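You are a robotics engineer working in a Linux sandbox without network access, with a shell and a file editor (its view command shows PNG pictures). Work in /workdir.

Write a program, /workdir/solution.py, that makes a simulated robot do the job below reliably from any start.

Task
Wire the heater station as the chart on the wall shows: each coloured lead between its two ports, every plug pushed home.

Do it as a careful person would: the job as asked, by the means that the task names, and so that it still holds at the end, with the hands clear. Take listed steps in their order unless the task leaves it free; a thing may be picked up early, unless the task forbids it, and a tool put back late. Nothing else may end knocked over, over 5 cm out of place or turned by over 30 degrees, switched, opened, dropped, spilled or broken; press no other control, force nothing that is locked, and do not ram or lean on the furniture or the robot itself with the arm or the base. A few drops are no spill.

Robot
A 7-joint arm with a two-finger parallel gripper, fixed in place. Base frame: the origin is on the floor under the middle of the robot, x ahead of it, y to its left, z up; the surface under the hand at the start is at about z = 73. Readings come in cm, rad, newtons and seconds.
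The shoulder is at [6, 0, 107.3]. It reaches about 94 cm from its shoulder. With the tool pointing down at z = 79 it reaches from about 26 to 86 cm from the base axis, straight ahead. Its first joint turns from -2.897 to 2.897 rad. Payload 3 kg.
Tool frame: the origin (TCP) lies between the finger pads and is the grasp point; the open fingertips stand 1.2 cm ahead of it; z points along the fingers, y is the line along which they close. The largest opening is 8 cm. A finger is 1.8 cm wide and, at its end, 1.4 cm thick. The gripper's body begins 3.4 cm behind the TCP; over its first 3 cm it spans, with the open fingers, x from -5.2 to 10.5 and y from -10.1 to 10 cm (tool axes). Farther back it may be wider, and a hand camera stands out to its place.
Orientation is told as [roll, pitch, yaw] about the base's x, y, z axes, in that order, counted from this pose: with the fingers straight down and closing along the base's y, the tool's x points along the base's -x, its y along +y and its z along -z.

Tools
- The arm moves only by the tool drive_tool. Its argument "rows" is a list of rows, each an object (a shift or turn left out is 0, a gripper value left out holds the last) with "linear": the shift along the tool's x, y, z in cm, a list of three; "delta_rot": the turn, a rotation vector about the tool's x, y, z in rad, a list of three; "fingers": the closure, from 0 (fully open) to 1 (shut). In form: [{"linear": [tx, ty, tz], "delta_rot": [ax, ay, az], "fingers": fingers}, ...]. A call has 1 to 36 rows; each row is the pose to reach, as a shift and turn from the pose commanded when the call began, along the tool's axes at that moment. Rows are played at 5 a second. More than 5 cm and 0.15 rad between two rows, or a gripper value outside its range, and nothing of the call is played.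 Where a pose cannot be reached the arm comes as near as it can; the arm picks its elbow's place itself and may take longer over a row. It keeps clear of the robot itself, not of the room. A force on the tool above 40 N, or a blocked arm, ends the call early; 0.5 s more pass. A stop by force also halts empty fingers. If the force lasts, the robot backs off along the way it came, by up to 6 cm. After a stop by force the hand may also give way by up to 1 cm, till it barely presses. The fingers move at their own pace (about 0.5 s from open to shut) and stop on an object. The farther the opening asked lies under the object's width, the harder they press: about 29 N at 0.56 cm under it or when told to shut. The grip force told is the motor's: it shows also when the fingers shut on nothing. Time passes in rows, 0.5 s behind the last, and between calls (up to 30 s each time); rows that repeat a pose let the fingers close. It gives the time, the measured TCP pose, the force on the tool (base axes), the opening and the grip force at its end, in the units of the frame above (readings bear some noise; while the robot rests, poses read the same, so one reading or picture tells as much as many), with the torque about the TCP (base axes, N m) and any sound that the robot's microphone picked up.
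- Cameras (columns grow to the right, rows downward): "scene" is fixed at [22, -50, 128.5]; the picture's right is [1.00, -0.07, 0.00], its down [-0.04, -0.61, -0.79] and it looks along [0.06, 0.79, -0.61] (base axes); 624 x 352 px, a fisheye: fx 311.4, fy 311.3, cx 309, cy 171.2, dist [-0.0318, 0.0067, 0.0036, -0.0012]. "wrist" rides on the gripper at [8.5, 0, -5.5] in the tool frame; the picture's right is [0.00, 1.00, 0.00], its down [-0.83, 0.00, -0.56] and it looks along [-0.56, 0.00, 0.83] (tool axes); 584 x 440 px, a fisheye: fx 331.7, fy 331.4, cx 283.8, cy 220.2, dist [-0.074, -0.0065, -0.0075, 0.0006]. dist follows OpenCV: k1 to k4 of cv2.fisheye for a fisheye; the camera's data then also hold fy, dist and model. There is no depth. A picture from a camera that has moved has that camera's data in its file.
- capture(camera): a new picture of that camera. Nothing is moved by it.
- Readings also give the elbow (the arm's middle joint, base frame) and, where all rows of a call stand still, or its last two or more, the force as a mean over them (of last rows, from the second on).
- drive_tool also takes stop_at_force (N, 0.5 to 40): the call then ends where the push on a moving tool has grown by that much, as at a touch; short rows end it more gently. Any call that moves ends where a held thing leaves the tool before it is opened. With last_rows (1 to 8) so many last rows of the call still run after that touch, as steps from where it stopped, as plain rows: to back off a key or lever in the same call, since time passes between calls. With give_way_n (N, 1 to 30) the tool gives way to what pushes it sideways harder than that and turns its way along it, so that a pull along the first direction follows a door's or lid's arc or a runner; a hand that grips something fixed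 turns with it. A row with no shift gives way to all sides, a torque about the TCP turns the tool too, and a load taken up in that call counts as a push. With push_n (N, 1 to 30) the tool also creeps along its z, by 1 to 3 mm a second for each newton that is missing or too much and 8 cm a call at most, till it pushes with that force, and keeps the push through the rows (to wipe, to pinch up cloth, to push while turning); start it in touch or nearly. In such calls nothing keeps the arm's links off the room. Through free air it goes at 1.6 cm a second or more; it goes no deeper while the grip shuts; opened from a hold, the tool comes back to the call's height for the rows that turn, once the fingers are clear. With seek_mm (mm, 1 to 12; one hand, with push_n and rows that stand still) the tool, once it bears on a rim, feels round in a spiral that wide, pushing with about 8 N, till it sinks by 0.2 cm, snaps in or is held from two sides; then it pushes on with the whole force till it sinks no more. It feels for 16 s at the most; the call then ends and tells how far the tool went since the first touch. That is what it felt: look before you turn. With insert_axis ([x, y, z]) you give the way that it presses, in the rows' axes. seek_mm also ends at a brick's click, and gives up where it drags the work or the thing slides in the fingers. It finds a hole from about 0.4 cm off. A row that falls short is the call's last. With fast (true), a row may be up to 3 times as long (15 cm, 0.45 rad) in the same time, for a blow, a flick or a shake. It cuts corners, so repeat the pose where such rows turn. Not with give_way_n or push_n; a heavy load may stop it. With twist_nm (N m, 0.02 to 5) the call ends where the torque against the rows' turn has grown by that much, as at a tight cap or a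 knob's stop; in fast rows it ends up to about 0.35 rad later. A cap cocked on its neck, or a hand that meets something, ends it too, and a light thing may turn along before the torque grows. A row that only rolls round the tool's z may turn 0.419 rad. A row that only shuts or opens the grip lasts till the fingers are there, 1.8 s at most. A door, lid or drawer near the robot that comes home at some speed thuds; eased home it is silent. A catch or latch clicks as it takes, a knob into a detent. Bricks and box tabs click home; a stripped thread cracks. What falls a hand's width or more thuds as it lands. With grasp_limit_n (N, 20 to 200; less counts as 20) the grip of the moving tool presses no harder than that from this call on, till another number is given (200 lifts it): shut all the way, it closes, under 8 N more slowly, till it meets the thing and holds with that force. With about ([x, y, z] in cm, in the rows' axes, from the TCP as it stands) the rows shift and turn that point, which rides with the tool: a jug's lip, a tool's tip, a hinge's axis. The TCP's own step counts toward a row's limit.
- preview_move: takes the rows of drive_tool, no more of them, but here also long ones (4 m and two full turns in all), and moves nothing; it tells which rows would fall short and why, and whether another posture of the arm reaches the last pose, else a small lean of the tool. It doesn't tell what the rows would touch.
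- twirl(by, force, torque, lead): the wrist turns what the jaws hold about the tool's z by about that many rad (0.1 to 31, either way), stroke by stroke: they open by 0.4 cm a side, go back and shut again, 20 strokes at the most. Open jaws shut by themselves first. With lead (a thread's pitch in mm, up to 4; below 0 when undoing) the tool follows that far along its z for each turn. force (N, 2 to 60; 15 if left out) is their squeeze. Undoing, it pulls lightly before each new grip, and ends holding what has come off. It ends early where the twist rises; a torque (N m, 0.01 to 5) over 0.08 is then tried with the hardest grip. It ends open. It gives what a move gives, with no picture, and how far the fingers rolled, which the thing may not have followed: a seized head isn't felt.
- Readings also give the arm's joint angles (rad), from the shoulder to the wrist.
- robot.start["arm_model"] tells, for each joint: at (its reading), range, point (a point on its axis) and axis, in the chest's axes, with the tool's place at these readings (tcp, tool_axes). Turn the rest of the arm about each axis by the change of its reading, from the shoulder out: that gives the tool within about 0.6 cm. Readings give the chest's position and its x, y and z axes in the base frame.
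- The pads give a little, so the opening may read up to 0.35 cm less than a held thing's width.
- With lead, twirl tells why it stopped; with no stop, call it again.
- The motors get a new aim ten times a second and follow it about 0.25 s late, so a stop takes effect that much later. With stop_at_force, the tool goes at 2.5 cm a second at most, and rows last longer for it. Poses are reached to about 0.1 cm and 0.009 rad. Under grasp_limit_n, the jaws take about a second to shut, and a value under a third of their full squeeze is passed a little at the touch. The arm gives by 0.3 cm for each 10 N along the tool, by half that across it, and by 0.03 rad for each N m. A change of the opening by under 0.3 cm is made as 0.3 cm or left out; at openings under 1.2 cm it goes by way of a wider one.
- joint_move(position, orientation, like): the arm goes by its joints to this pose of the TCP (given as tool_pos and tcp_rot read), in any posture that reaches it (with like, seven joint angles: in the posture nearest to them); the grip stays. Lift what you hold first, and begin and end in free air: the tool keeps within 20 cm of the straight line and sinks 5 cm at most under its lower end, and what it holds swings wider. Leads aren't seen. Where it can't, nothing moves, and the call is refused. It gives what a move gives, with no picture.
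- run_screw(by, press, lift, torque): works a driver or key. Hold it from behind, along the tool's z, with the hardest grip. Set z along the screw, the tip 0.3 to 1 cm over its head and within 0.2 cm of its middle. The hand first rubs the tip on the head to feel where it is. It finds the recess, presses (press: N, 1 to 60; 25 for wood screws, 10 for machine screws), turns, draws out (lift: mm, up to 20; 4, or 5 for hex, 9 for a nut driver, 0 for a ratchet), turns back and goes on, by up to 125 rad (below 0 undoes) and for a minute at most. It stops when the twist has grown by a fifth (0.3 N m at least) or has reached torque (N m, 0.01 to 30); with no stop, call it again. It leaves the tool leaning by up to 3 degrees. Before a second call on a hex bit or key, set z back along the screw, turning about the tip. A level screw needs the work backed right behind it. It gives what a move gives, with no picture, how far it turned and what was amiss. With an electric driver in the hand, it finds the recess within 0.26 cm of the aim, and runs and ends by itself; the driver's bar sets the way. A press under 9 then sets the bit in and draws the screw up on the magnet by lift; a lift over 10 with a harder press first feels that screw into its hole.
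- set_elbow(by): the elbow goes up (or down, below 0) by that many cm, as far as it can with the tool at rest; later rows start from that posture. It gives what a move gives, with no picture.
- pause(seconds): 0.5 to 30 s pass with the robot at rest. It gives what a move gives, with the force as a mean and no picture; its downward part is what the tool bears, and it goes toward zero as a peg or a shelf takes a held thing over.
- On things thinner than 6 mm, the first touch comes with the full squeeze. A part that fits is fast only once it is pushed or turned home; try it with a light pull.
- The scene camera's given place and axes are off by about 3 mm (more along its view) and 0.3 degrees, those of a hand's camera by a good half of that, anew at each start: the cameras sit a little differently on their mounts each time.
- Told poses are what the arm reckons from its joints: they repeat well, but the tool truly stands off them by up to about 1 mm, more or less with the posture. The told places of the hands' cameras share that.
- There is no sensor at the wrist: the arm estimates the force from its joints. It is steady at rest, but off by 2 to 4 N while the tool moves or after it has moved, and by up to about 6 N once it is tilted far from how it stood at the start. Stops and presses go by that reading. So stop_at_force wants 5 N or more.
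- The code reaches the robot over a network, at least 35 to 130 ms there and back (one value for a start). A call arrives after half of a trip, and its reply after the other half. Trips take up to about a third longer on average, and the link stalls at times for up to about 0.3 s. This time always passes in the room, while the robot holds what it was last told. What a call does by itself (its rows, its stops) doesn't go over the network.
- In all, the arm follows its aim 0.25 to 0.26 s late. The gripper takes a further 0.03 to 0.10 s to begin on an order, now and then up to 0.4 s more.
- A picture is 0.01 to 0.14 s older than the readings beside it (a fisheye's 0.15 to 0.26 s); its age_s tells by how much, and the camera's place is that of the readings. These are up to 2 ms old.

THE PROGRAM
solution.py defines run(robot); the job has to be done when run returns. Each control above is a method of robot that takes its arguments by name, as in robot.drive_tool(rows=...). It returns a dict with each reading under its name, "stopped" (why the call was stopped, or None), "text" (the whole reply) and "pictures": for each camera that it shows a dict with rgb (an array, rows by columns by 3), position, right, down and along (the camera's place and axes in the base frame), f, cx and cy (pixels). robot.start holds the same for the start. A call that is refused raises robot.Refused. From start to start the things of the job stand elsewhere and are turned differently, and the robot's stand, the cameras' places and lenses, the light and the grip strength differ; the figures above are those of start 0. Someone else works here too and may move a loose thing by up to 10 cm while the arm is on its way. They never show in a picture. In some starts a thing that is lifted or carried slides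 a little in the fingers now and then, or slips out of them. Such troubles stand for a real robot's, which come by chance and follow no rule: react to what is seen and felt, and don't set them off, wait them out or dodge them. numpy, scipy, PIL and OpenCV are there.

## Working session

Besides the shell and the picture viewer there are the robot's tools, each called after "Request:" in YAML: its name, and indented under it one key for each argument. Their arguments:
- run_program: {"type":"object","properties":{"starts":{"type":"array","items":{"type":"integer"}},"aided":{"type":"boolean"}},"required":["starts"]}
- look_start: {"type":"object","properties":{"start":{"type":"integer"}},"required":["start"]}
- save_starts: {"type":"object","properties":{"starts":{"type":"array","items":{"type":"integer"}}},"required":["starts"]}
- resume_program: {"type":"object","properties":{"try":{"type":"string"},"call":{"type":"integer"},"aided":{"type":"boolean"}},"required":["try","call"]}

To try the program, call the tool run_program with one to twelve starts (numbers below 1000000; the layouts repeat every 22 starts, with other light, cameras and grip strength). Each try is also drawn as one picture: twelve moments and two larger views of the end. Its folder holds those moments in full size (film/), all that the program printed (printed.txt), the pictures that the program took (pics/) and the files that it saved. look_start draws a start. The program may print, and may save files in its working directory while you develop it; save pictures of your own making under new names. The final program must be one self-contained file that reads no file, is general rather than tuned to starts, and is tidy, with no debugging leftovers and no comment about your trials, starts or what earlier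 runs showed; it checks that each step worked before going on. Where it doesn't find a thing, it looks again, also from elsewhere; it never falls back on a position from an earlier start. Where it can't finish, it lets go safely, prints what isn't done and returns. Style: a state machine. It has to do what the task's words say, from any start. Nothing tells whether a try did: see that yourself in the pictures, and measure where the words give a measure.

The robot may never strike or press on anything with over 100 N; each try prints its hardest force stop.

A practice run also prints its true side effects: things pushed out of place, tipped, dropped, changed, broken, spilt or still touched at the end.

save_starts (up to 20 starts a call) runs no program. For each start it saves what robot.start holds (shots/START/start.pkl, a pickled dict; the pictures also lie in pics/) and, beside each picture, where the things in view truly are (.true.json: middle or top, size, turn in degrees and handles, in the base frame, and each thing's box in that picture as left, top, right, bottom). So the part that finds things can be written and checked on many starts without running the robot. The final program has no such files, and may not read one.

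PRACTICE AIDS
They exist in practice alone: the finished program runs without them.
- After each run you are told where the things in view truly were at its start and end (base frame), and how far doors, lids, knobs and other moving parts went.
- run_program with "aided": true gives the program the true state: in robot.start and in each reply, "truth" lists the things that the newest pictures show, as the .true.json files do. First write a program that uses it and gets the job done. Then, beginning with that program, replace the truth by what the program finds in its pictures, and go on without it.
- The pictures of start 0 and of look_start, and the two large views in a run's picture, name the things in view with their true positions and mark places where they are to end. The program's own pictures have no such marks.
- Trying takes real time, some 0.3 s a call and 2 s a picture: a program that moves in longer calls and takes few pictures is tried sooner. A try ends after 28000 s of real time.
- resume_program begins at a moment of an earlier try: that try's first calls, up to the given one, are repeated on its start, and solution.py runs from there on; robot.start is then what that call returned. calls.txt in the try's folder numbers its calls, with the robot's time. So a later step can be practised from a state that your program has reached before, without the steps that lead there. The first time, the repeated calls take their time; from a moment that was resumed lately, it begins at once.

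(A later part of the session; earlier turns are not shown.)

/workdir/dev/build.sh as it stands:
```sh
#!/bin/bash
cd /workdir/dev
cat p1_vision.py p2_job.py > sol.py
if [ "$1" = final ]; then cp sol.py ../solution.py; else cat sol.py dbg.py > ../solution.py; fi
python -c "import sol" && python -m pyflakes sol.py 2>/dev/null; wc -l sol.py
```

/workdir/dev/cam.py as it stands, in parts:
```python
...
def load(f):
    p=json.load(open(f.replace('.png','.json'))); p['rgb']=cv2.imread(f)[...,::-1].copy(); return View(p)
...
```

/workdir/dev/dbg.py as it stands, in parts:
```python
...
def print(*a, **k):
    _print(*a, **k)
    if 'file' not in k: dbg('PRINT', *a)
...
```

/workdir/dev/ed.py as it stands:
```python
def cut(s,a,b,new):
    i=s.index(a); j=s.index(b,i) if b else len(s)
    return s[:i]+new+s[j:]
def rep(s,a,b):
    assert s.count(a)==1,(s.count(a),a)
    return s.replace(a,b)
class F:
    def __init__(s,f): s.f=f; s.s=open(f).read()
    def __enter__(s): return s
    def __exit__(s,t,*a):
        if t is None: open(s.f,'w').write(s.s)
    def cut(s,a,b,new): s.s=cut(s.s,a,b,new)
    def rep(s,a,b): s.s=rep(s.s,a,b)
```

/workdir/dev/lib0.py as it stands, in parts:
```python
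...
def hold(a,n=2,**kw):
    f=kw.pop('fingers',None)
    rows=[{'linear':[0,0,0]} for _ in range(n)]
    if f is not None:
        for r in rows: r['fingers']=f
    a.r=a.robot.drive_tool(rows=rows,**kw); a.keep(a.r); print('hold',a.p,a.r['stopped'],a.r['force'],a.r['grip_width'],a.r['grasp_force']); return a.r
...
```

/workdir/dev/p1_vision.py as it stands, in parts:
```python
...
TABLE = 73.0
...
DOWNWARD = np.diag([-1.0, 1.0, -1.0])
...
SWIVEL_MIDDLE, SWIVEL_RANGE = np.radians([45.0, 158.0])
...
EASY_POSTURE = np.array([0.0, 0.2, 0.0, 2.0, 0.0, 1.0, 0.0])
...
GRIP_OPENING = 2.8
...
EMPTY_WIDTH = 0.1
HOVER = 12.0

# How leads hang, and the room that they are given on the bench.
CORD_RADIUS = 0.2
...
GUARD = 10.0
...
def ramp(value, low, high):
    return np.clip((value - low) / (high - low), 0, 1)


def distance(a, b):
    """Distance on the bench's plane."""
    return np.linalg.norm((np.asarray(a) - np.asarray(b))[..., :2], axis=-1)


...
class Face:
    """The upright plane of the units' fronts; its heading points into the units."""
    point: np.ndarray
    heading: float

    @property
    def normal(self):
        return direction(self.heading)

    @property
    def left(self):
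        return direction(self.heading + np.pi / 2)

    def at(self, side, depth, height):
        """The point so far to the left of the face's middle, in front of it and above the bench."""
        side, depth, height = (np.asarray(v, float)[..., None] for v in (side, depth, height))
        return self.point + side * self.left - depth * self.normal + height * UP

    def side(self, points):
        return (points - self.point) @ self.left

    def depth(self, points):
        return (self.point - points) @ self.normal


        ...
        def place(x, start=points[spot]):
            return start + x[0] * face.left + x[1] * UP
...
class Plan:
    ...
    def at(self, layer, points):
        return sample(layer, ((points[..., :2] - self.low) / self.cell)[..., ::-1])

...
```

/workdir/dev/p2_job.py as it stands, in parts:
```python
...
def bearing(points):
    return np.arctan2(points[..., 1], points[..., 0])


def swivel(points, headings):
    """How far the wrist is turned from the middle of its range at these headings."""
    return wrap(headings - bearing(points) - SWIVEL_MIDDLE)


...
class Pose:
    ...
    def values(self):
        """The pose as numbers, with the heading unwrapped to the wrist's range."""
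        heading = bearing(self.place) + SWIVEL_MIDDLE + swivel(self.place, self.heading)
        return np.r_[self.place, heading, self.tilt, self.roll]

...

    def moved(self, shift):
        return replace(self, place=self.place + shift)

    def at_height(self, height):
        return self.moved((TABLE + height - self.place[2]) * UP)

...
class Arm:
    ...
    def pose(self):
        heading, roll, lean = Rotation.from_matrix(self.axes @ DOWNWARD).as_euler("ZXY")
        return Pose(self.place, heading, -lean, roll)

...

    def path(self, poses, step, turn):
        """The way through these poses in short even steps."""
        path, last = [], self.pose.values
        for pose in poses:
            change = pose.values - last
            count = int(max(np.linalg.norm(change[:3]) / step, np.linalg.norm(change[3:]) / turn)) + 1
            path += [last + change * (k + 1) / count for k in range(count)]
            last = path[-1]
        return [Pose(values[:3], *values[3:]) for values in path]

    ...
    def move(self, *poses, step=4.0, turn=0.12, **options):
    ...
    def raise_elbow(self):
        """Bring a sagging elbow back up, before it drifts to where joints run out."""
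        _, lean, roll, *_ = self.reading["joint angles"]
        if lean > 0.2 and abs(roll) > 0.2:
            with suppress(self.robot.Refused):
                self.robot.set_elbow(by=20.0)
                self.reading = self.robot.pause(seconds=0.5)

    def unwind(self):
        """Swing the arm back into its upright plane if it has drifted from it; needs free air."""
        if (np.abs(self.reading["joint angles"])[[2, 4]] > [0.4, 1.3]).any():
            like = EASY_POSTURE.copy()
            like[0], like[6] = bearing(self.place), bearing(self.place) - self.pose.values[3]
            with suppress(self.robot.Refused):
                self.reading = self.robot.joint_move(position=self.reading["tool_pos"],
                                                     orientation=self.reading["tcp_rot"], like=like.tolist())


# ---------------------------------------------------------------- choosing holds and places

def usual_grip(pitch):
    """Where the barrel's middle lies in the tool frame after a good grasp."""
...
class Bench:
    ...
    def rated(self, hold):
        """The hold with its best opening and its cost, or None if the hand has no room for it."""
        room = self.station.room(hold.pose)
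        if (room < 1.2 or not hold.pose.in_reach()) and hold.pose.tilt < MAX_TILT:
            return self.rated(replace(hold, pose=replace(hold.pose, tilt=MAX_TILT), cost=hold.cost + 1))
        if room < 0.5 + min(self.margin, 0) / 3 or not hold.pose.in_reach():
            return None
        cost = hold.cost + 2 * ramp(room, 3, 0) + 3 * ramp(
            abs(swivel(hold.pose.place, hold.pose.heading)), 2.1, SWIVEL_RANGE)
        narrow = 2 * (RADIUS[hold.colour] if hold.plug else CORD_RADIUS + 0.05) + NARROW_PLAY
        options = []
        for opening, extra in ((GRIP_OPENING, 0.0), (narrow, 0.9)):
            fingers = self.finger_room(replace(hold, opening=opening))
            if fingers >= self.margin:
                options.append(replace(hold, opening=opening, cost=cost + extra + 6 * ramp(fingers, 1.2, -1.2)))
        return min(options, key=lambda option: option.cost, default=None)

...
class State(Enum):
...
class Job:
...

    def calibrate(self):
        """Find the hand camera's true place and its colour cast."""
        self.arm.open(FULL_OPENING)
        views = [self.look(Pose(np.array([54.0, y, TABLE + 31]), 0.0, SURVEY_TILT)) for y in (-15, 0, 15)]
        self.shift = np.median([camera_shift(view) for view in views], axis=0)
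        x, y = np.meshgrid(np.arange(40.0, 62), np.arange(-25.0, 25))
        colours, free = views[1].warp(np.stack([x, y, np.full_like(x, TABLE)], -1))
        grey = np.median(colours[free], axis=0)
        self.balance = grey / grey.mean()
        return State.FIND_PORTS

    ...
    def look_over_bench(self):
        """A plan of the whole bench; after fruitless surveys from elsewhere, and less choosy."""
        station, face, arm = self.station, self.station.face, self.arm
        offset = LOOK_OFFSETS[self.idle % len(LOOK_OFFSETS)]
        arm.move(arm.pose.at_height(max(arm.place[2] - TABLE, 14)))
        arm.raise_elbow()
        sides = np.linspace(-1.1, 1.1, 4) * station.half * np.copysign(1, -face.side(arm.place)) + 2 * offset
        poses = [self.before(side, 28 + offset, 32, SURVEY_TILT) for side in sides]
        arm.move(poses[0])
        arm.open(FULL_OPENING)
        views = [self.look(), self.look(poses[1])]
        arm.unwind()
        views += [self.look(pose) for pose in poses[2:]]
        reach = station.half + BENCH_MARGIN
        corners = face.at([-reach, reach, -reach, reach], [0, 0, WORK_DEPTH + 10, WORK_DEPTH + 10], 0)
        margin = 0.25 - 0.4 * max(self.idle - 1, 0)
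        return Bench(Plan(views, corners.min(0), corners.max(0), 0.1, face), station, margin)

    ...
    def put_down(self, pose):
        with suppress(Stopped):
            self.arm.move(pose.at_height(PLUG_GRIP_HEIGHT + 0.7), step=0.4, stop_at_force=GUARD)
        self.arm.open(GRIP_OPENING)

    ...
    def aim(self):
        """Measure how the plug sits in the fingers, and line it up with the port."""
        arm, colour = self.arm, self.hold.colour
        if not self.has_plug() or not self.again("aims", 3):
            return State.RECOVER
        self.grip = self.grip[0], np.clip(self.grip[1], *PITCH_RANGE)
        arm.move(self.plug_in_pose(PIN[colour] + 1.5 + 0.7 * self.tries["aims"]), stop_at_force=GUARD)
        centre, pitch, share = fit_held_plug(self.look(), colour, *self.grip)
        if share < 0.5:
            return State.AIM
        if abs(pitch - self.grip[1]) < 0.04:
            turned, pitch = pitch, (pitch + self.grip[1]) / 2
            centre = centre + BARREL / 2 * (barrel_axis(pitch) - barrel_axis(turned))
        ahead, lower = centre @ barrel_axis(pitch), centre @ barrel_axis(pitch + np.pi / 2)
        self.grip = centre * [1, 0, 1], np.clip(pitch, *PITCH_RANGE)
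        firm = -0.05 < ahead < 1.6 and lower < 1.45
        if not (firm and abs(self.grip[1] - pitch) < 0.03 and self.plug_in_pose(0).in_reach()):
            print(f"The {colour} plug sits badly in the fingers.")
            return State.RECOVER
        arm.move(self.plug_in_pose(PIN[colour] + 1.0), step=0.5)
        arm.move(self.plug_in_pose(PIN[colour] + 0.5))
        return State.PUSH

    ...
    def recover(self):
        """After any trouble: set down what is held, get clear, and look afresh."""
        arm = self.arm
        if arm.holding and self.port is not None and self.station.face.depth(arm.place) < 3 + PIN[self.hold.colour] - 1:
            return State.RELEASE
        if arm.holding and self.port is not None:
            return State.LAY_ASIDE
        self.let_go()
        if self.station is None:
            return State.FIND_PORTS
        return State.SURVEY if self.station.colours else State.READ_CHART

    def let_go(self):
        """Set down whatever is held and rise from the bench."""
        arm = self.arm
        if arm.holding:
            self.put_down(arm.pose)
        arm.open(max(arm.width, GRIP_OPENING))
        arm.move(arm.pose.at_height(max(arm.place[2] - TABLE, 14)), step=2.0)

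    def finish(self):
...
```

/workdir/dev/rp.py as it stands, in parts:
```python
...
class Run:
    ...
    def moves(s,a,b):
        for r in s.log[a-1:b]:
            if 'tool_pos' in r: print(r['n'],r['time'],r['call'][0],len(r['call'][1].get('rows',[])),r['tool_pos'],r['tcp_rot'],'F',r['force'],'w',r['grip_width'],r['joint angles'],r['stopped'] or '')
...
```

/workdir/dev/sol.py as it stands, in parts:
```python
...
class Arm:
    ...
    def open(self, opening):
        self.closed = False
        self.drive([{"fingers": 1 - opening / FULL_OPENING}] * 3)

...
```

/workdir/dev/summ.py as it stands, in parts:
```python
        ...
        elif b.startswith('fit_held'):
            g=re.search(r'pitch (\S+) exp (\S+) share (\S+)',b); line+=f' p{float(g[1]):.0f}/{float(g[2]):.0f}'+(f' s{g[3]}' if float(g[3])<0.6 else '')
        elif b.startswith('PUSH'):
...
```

```bash
cd /workdir/dev && python - <<'E'
from rp import *
r=Run('013_start19'); r.moves(566,612)
E
python t10.py 013 | cut -c1-220; cat t10.py; ls; python - <<'E'
import pickle,glob
d=pickle.load(open(sorted(glob.glob('/workdir/shots/*/start.pkl'))[0],'rb')); print(d['arm_model'])
E
```

```text
567 1010.3 drive_tool 1 [76.23, -21.16, 86.98] [-0.004, -0.351, 0.002] F [0.9, 1.2, -0.7] w 2.77 [-0.503, 0.698, 0.222, 1.723, -0.066, 0.4, -0.3] 
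568 1011.2 set_elbow 0 [76.24, -21.15, 87.0] [-0.005, -0.351, 0.002] F [1.1, 1.2, -0.5] w 2.77 [-0.503, 0.698, 0.222, 1.723, -0.065, 0.4, -0.3] 
569 1012.3 pause 0 [76.24, -21.15, 87.0] [-0.005, -0.351, 0.002] F [1.2, 1.3, -0.3] w 2.77 [-0.503, 0.698, 0.222, 1.723, -0.065, 0.4, -0.3] 
570 1014.7 drive_tool 9 [51.69, -35.35, 104.98] [0.005, 0.136, 0.002] F [-0.1, 0.4, -2.2] w 2.77 [-0.742, 0.171, 0.113, 1.883, -0.101, 1.203, -0.59] 
571 1016.3 drive_tool 3 [51.67, -35.4, 105.03] [0.005, 0.138, 0.0] F [0.2, 0.5, -1.8] w 7.96 [-0.742, 0.173, 0.112, 1.881, -0.103, 1.206, -0.588] 
573 1019.0 drive_tool 10 [51.73, -11.19, 104.87] [-0.002, 0.139, -0.002] F [-1.3, 0.4, -0.4] w 7.96 [-0.515, -0.133, 0.278, 2.251, 0.002, 1.154, -0.241] 
575 1021.8 drive_tool 10 [51.78, 12.99, 104.95] [-0.002, 0.139, 0.0] F [2.0, 0.6, -1.1] w 7.96 [-0.339, -0.138, 0.585, 2.232, 0.117, 1.162, 0.183] 
577 1024.5 drive_tool 10 [51.92, 37.24, 105.02] [0.002, 0.142, -0.004] F [-0.9, 1.0, -0.7] w 7.96 [-0.072, 0.29, 0.799, 1.829, -0.119, 1.216, 0.768] 
578 1026.1 set_elbow 0 [51.92, 37.26, 105.03] [0.004, 0.142, -0.002] F [-0.3, 1.0, 0.8] w 7.96 [0.445, 0.215, 0.227, 1.831, 0.045, 1.211, 0.654] 
579 1027.2 pause 0 [51.92, 37.25, 105.01] [0.002, 0.142, -0.004] F [0.0, 0.6, 0.8] w 7.96 [0.443, 0.215, 0.229, 1.831, 0.044, 1.211, 0.654] 
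582 1032.6 drive_tool 14 [42.04, -13.91, 100.13] [0.0, -0.351, 0.115] F [0.2, 1.4, -1.6] w 7.96 [0.023, -0.583, -0.508, 2.889, -0.185, 0.48, -0.415] 
583 1035.1 joint_move 0 [42.06, -13.93, 100.13] [0.0, -0.349, 0.119] F [-1.3, 1.1, 0.6] w 7.96 [-0.899, -0.588, 0.553, 2.836, 0.812, 0.656, -1.114] 
584 1037.2 drive_tool 7 [42.07, -13.87, 86.63] [0.0, -0.349, 0.112] F [0.4, 1.4, 0.1] w 7.96 [-0.724, -0.028, 0.52, 2.801, 1.309, 0.124, -1.6] 
586 1039.0 drive_tool 3 [42.08, -13.87, 86.64] [0.0, -0.349, 0.112] F [0.4, 1.3, 0.0] w 2.77 [-0.724, -0.028, 0.52, 2.801, 1.309, 0.124, -1.6] 
587 1043.1 drive_tool 3 [42.54, -13.87, 78.05] [-0.003, -0.351, 0.14] F [1.2, 1.3, 0.5] w 2.77 [-0.52, 0.344, 0.265, 2.52, 2.171, 0.059, -2.587] 
588 1044.5 drive_tool 4 [42.42, -13.85, 78.04] [0.005, -0.353, 0.145] F [-0.1, 1.5, -0.3] w 2.77 [-0.541, 0.34, 0.284, 2.531, 2.133, 0.066, -2.559] 
589 1045.4 set_elbow 0 [42.42, -13.85, 78.04] [0.005, -0.353, 0.145] F [0.0, 1.5, -0.4] w 2.77 [-0.541, 0.34, 0.284, 2.531, 2.133, 0.066, -2.559] 
590 1046.5 pause 0 [42.42, -13.85, 78.04] [0.005, -0.353, 0.145] F [0.1, 1.3, -0.3] w 2.77 [-0.541, 0.34, 0.284, 2.531, 2.133, 0.066, -2.559] 
592 1048.3 drive_tool 4 [42.36, -13.77, 76.22] [0.0, -0.346, 0.117] F [0.9, 1.7, 0.1] w 2.77 [-0.438, 0.398, 0.173, 2.487, 2.281, 0.089, -2.679] 
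593 1049.8 drive_tool 4 [42.35, -13.77, 76.23] [0.0, -0.344, 0.117] F [0.7, 2.1, 0.1] w 2.77 [-0.44, 0.398, 0.173, 2.489, 2.279, 0.087, -2.679] 
594 1051.2 drive_tool 4 [42.33, -13.79, 75.72] [0.0, -0.344, 0.117] F [0.0, 1.7, -0.8] w 2.77 [-0.422, 0.414, 0.152, 2.48, 2.297, 0.099, -2.698] 
595 1052.6 drive_tool 4 [42.31, -13.81, 75.37] [0.0, -0.344, 0.117] F [0.2, 1.0, -0.4] w 2.77 [-0.412, 0.424, 0.138, 2.475, 2.309, 0.106, -2.71] 
596 1054.0 drive_tool 4 [42.33, -13.84, 75.13] [0.0, -0.344, 0.117] F [0.7, -0.4, -0.6] w 2.77 [-0.426, 0.435, 0.148, 2.468, 2.33, 0.105, -2.738] 
597 1055.4 drive_tool 4 [42.25, -13.77, 74.77] [0.0, -0.344, 0.117] F [1.0, 1.0, -0.7] w 2.77 [-0.41, 0.443, 0.131, 2.464, 2.346, 0.113, -2.752] 
598 1056.9 drive_tool 4 [42.32, -13.84, 74.56] [0.0, -0.344, 0.117] F [0.2, 0.4, -0.4] w 2.77 [-0.407, 0.45, 0.126, 2.459, 2.347, 0.117, -2.756] 
599 1058.5 drive_tool 4 [42.32, -13.84, 74.55] [0.0, -0.344, 0.117] F [0.2, 0.2, -0.5] w 1.46 [-0.407, 0.45, 0.126, 2.459, 2.347, 0.117, -2.756] 
600 1068.5 drive_tool 10 [43.31, -6.34, 79.03] [0.002, -0.352, -0.388] F [0.0, 0.6, -0.1] w 1.46 [0.599, 0.394, -0.527, 2.519, 2.527, 0.038, -1.998] 
601 1071.1 drive_tool 10 [43.33, -6.37, 75.26] [0.002, -0.352, -0.388] F [-0.3, 1.0, 0.4] w 1.46 [0.625, 0.534, -0.538, 2.489, 2.574, 0.14, -1.988] 
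602 1072.5 drive_tool 3 [43.24, -6.36, 75.27] [-0.002, -0.344, -0.387] F [0.5, 1.0, 1.1] w 2.84 [0.613, 0.531, -0.525, 2.487, 2.56, 0.129, -1.979] 
603 1074.1 drive_tool 3 [43.23, -6.37, 87.03] [-0.003, -0.346, -0.384] F [-0.6, 0.7, -0.8] w 2.84 [0.04, 0.112, 0.03, 2.543, 2.403, -0.234, -1.986] 
604 1075.7 drive_tool 9 [45.7, -15.19, 92.48] [-0.002, -0.206, -0.272] F [-1.2, 0.7, 0.1] w 2.84 [-0.948, 0.244, 0.661, 2.185, 2.876, -0.569, -2.976] 
605 1076.9 drive_tool 3 [45.72, -15.17, 92.49] [-0.002, -0.208, -0.272] F [-1.1, 0.9, 0.3] w 2.84 [-0.948, 0.243, 0.661, 2.187, 2.876, -0.567, -2.976] 
606 1077.7 drive_tool 1 [45.72, -15.17, 92.49] [-0.002, -0.208, -0.272] F [-1.2, 0.7, 0.3] w 2.84 [-0.948, 0.244, 0.661, 2.187, 2.876, -0.567, -2.976] 
607 1078.5 drive_tool 1 [45.72, -15.17, 92.49] [-0.002, -0.208, -0.272] F [-1.2, 0.7, 0.3] w 2.84 [-0.948, 0.244, 0.661, 2.187, 2.876, -0.567, -2.976] 
608 1079.5 set_elbow 0 [45.72, -15.17, 92.49] [-0.002, -0.208, -0.272] F [-1.4, 1.0, 0.1] w 2.84 [-0.948, 0.244, 0.661, 2.187, 2.876, -0.567, -2.976] 
609 1080.6 pause 0 [45.72, -15.17, 92.49] [-0.002, -0.208, -0.272] F [-1.3, 1.0, 0.0] w 2.84 [-0.948, 0.244, 0.661, 2.187, 2.876, -0.567, -2.976] 
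610 1081.4 drive_tool 7 [45.76, -15.42, 92.49] [-0.001, -0.208, -0.263] F [-0.6, 0.2, 0.3] w 2.84 [-0.956, 0.248, 0.665, 2.182, 2.876, -0.571, -2.991] 
611 1082.6 drive_tool 3 [45.76, -15.42, 92.5] [-0.001, -0.208, -0.263] F [-0.5, 0.2, 0.4] w 2.84 [-0.956, 0.248, 0.665, 2.182, 2.876, -0.569, -2.991] 
612 1083.4 drive_tool 1 [45.76, -15.42, 92.5] [-0.001, -0.208, -0.263] F [-0.5, 0.5, 0.4] w 2.84 [-0.956, 0.248, 0.665, 2.182, 2.876, -0.569, -2.991] 
10 joint_moves 16 max|j3| 1.285 min j2 -0.927
13 81 w2.8 [39 10 87] h90 j[-0.5 -0.2  0.8  1.   0.6] -> [ 52  27 105] h0 j[-1.2 -0.5  1.6  0.6  1.3]
13 387 w1.2 [48 10 75] h-63 j[ 1.   0.6 -0.6 -0.2  0.1] -> [ 48  12 111] h-25 j[ 2.5  0.8 -2.3  0.5  0.9]
13 664 w2.8 [ 30 -28  87] h-18 j[-1.  -0.1  0.3  1.4  0.1] -> [ 30 -28  78] h-19 j[-0.9  0.3  0.2  2.2  0.1]
13 joint_moves 13 max|j3| 2.276 min j2 -0.665
14 114 w1.4 [ 62   6 122] h-33 j[ 0.3 -0.2 -0.1 -0.3  1.1] -> [ 41 -43 122] h96 j[ 1.2 -0.6 -1.7 -0.3  1.9]
14 joint_moves 9 max|j3| 2.372 min j2 -0.723
17 341 w2.8 [44 -1 87] h34 j[ 0.4 -0.1 -0.3  1.2  0.2] -> [44 -1 78] h34 j[ 0.4  0.3 -0.3  1.9  0.3]
17 joint_moves 17 max|j3| 1.438 min j2 -0.733
19 587 w2.8 [ 42 -14  87] h6 j[-0.7 -0.   0.5  1.3  0.1] -> [ 43 -14  78] h8 j[-0.5  0.3  0.3  2.2  0.1]
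19 joint_moves 6 max|j3| 1.381 min j2 -0.677
21 joint_moves 10 max|j3| 1.445 min j2 -0.744
from rp import *
import sys
for d in sorted(glob.glob('/workdir/runs/%s*'%sys.argv[1])):
    r=Run(d.split('/')[-1]); L=[q for q in r.log if 'joint angles' in q]
    for p,q in zip(L,L[1:]):
        if abs(q['joint angles'][2])>1.5>=abs(p['joint angles'][2]) or abs(q['joint angles'][4])>1.7>=abs(p['joint angles'][4]):
            f=lambda q:'%s h%.0f j%s'%(np.round(q['tool_pos']).astype(int),np.degrees(q['tcp_rot'][2]),np.round(q['joint angles'],1)[[0,1,2,4,5]])
            print(d[-2:],q['n'],'w%.1f'%q['grip_width'],f(p),'->',f(q))
    print(d[-2:],'joint_moves',sum(q['call'][0]=='joint_move' for q in L),'max|j3|',max(abs(q['joint angles'][2]) for q in L),'min j2',min(q['joint angles'][1] for q in L))
a.png
b.png
brief.sh
build.sh
cam.py
dbg.py
ed.py
hd.py
lay.py
lib0.py
m2.py
m_scene0.png
m_scene1.png
m_scene2.png
m_scene3.png
m_wrist0.png
m_wrist1.png
m_wrist2.png
m_wrist3.png
mm.py
mont.py
p1_v011.bak
p1_vision.py
p2_job.py
p2_v011.bak
rp.py
sol.py
summ.py
t1.py
t10.py
t11.py
t12.py
t2.py
t3.py
t4.py
t5.py
t6.py
t7.py
t8.py
t9.py
tv1.py
tv2.py
tv3.py
{'at': [-0.05568, -0.2056, -0.03072, 2.32967, -0.0075, 1.0177, -0.08168], 'range': [[-2.86234, 2.86234], [-1.72788, 1.72788], [-2.86234, 2.86234], [0.10472, 3.03687], [-2.86234, 2.86234], [-0.57596, 3.12414], [-3.64774, 2.07694]], 'point': [[6.0, 0.0, 0.0], [6.0, 0.0, 0.0], [-0.44, 0.36, 30.93], [7.61, -0.34, 32.62], [44.48, -3.43, 19.45], [44.48, -3.43, 19.45], [53.25, -4.15, 8.75]], 'axis': [[0.0, 0.0, 1.0], [0.0556, 0.9985, 0.0], [-0.2038, 0.0113, 0.9789], [0.0856, 0.9963, 0.0063], [0.8479, -0.0696, -0.5256], [0.0817, 0.9967, -0.0001], [-0.0004, -0.0001, -1.0]], 'slides': [False, False, False, False, False, False, False], 'tcp':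 [53.24, -4.15, -1.25], 'tool_axes': [[-1.0, 0.0, 0.0004], [0.0, 1.0, -0.0001], [-0.0004, -0.0001, -1.0]]}
```

```bash
cd /workdir/dev && python - <<'E'
from ed import *
with F('p2_job.py') as f:
    f.cut('''    def unwind(self):''','''

# ---------------------------------------------------------------- choosing holds''','''    def swing_to(self, pose):
        """Go to a pose by the joints, into the arm's usual posture; needs free air."""
        like = EASY_POSTURE.copy()
        like[0], like[6] = bearing(pose.place), bearing(pose.place) - pose.values[3]
        turn = Rotation.from_matrix(pose.axes @ DOWNWARD).as_euler("xyz")
        with suppress(self.robot.Refused):
            self.reading = self.robot.joint_move(position=pose.place.tolist(), orientation=turn.tolist(),
                                                 like=like.tolist())

    def unwind(self):
        """Bring the arm back into its upright plane if it has drifted from it."""
        if (np.abs(self.reading["joint angles"])[[2, 4]] > [0.4, 1.3]).any():
            self.swing_to(self.pose)
''')
    f.rep('''    def path(self, poses, step, turn):''','''    @property
    def flipping(self):
        """Whether the wrist is about to turn over, or has; straight moves would then run it into its stops."""
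        *_, roll, bend, _ = self.reading["joint angles"]
        return abs(roll) > 1.6 or (bend < 0 and abs(roll) > 0.5)

    def path(self, poses, step, turn):''')
    f.rep('''    def moved(self, shift):
        return replace(self, place=self.place + shift)
''','''    @property
    def cramp(self):
        """How awkward the pose is for the wrist, 0 to 1: the fingers lean outward close to the robot."""
        return ramp(distance(self.place, 0), 54, 44) * ramp(np.cos(self.heading - bearing(self.place)), 0.4, 0.85)

    def moved(self, shift):
        return replace(self, place=self.place + shift)
''')
    f.rep('''        cost = hold.cost + 2 * ramp(room, 3, 0) + 3 * ramp(
            abs(swivel(hold.pose.place, hold.pose.heading)), 2.1, SWIVEL_RANGE)
''','''        turn = abs(swivel(hold.pose.place, hold.pose.heading))
        cost = hold.cost + 2 * ramp(room, 3, 0) + 3 * ramp(turn, 2.1, SWIVEL_RANGE) + 3 * hold.pose.cramp
''')
    f.rep('''        arm.move(arm.pose.at_height(max(arm.place[2] - TABLE, 14)))
        arm.raise_elbow()
        sides =''','''        self.rise()
        arm.raise_elbow()
        sides =''')
    f.rep('''    def calibrate(self):''','''    def rise(self):
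        """Lift the hand well off the bench, and turn a flipping wrist back in free air."""
        arm = self.arm
        with suppress(Stopped):
            arm.move(arm.pose.at_height(max(arm.place[2] - TABLE, CLEAR_HEIGHT)), step=3.0)
        if arm.flipping and self.station is not None:
            face = self.station.face
            free = replace(arm.pose, place=face.at(face.side(arm.place), np.clip(face.depth(arm.place), 22, 32),
                                                   max(arm.place[2] - TABLE, 22)))
            if face.depth(arm.place) < 18:
                with suppress(Stopped):
                    arm.move(free, stop_at_force=GUARD)
            arm.swing_to(replace(free, tilt=0.0, roll=0.0))

    def calibrate(self):''')
    f.rep('''        if arm.holding and self.port is not None:
            return State.LAY_ASIDE
''','''        if arm.holding and arm.flipping:
            self.rise()
        if arm.holding and self.port is not None:
            return State.LAY_ASIDE
''')
    f.rep('''            self.put_down(arm.pose)
        arm.open(max(arm.width, GRIP_OPENING))
        arm.move(arm.pose.at_height(max(arm.place[2] - TABLE, 14)), step=2.0)
''','''            self.put_down(arm.pose)
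        arm.open(max(arm.width, GRIP_OPENING))
        self.rise()
''')
    f.rep('if share < 0.5:\n            return State.AIM','if share < 0.75:\n            return State.AIM')
with F('p1_vision.py') as f:
    f.rep('HOVER = 12.0\n','HOVER = 12.0\nCLEAR_HEIGHT = 14.0\n')
E
sed -i 's/if float(g\[3\])<0.6 else/if float(g[3])<0.85 else/' summ.py; ./build.sh; sed -n 1,12p ../runs/013_start19/calls.txt; grep -n "^59[89]\|^60[0-3]" ../runs/013_start19/calls.txt | cut -c1-150
```

```text
1572 sol.py
1 1.2 s drive_tool
2 3.2 s drive_tool
3 3.3 s capture
4 5.4 s drive_tool
5 5.5 s capture
6 7.5 s drive_tool
7 7.7 s capture
8 10.0 s drive_tool
9 10.1 s capture
10 12.9 s drive_tool
11 13.3 s capture
12 15.9 s drive_tool
598:598 1056.9 s drive_tool
599:599 1058.5 s drive_tool
600:600 1068.5 s drive_tool
601:601 1071.1 s drive_tool
602:602 1072.5 s drive_tool
603:603 1074.1 s drive_tool
```

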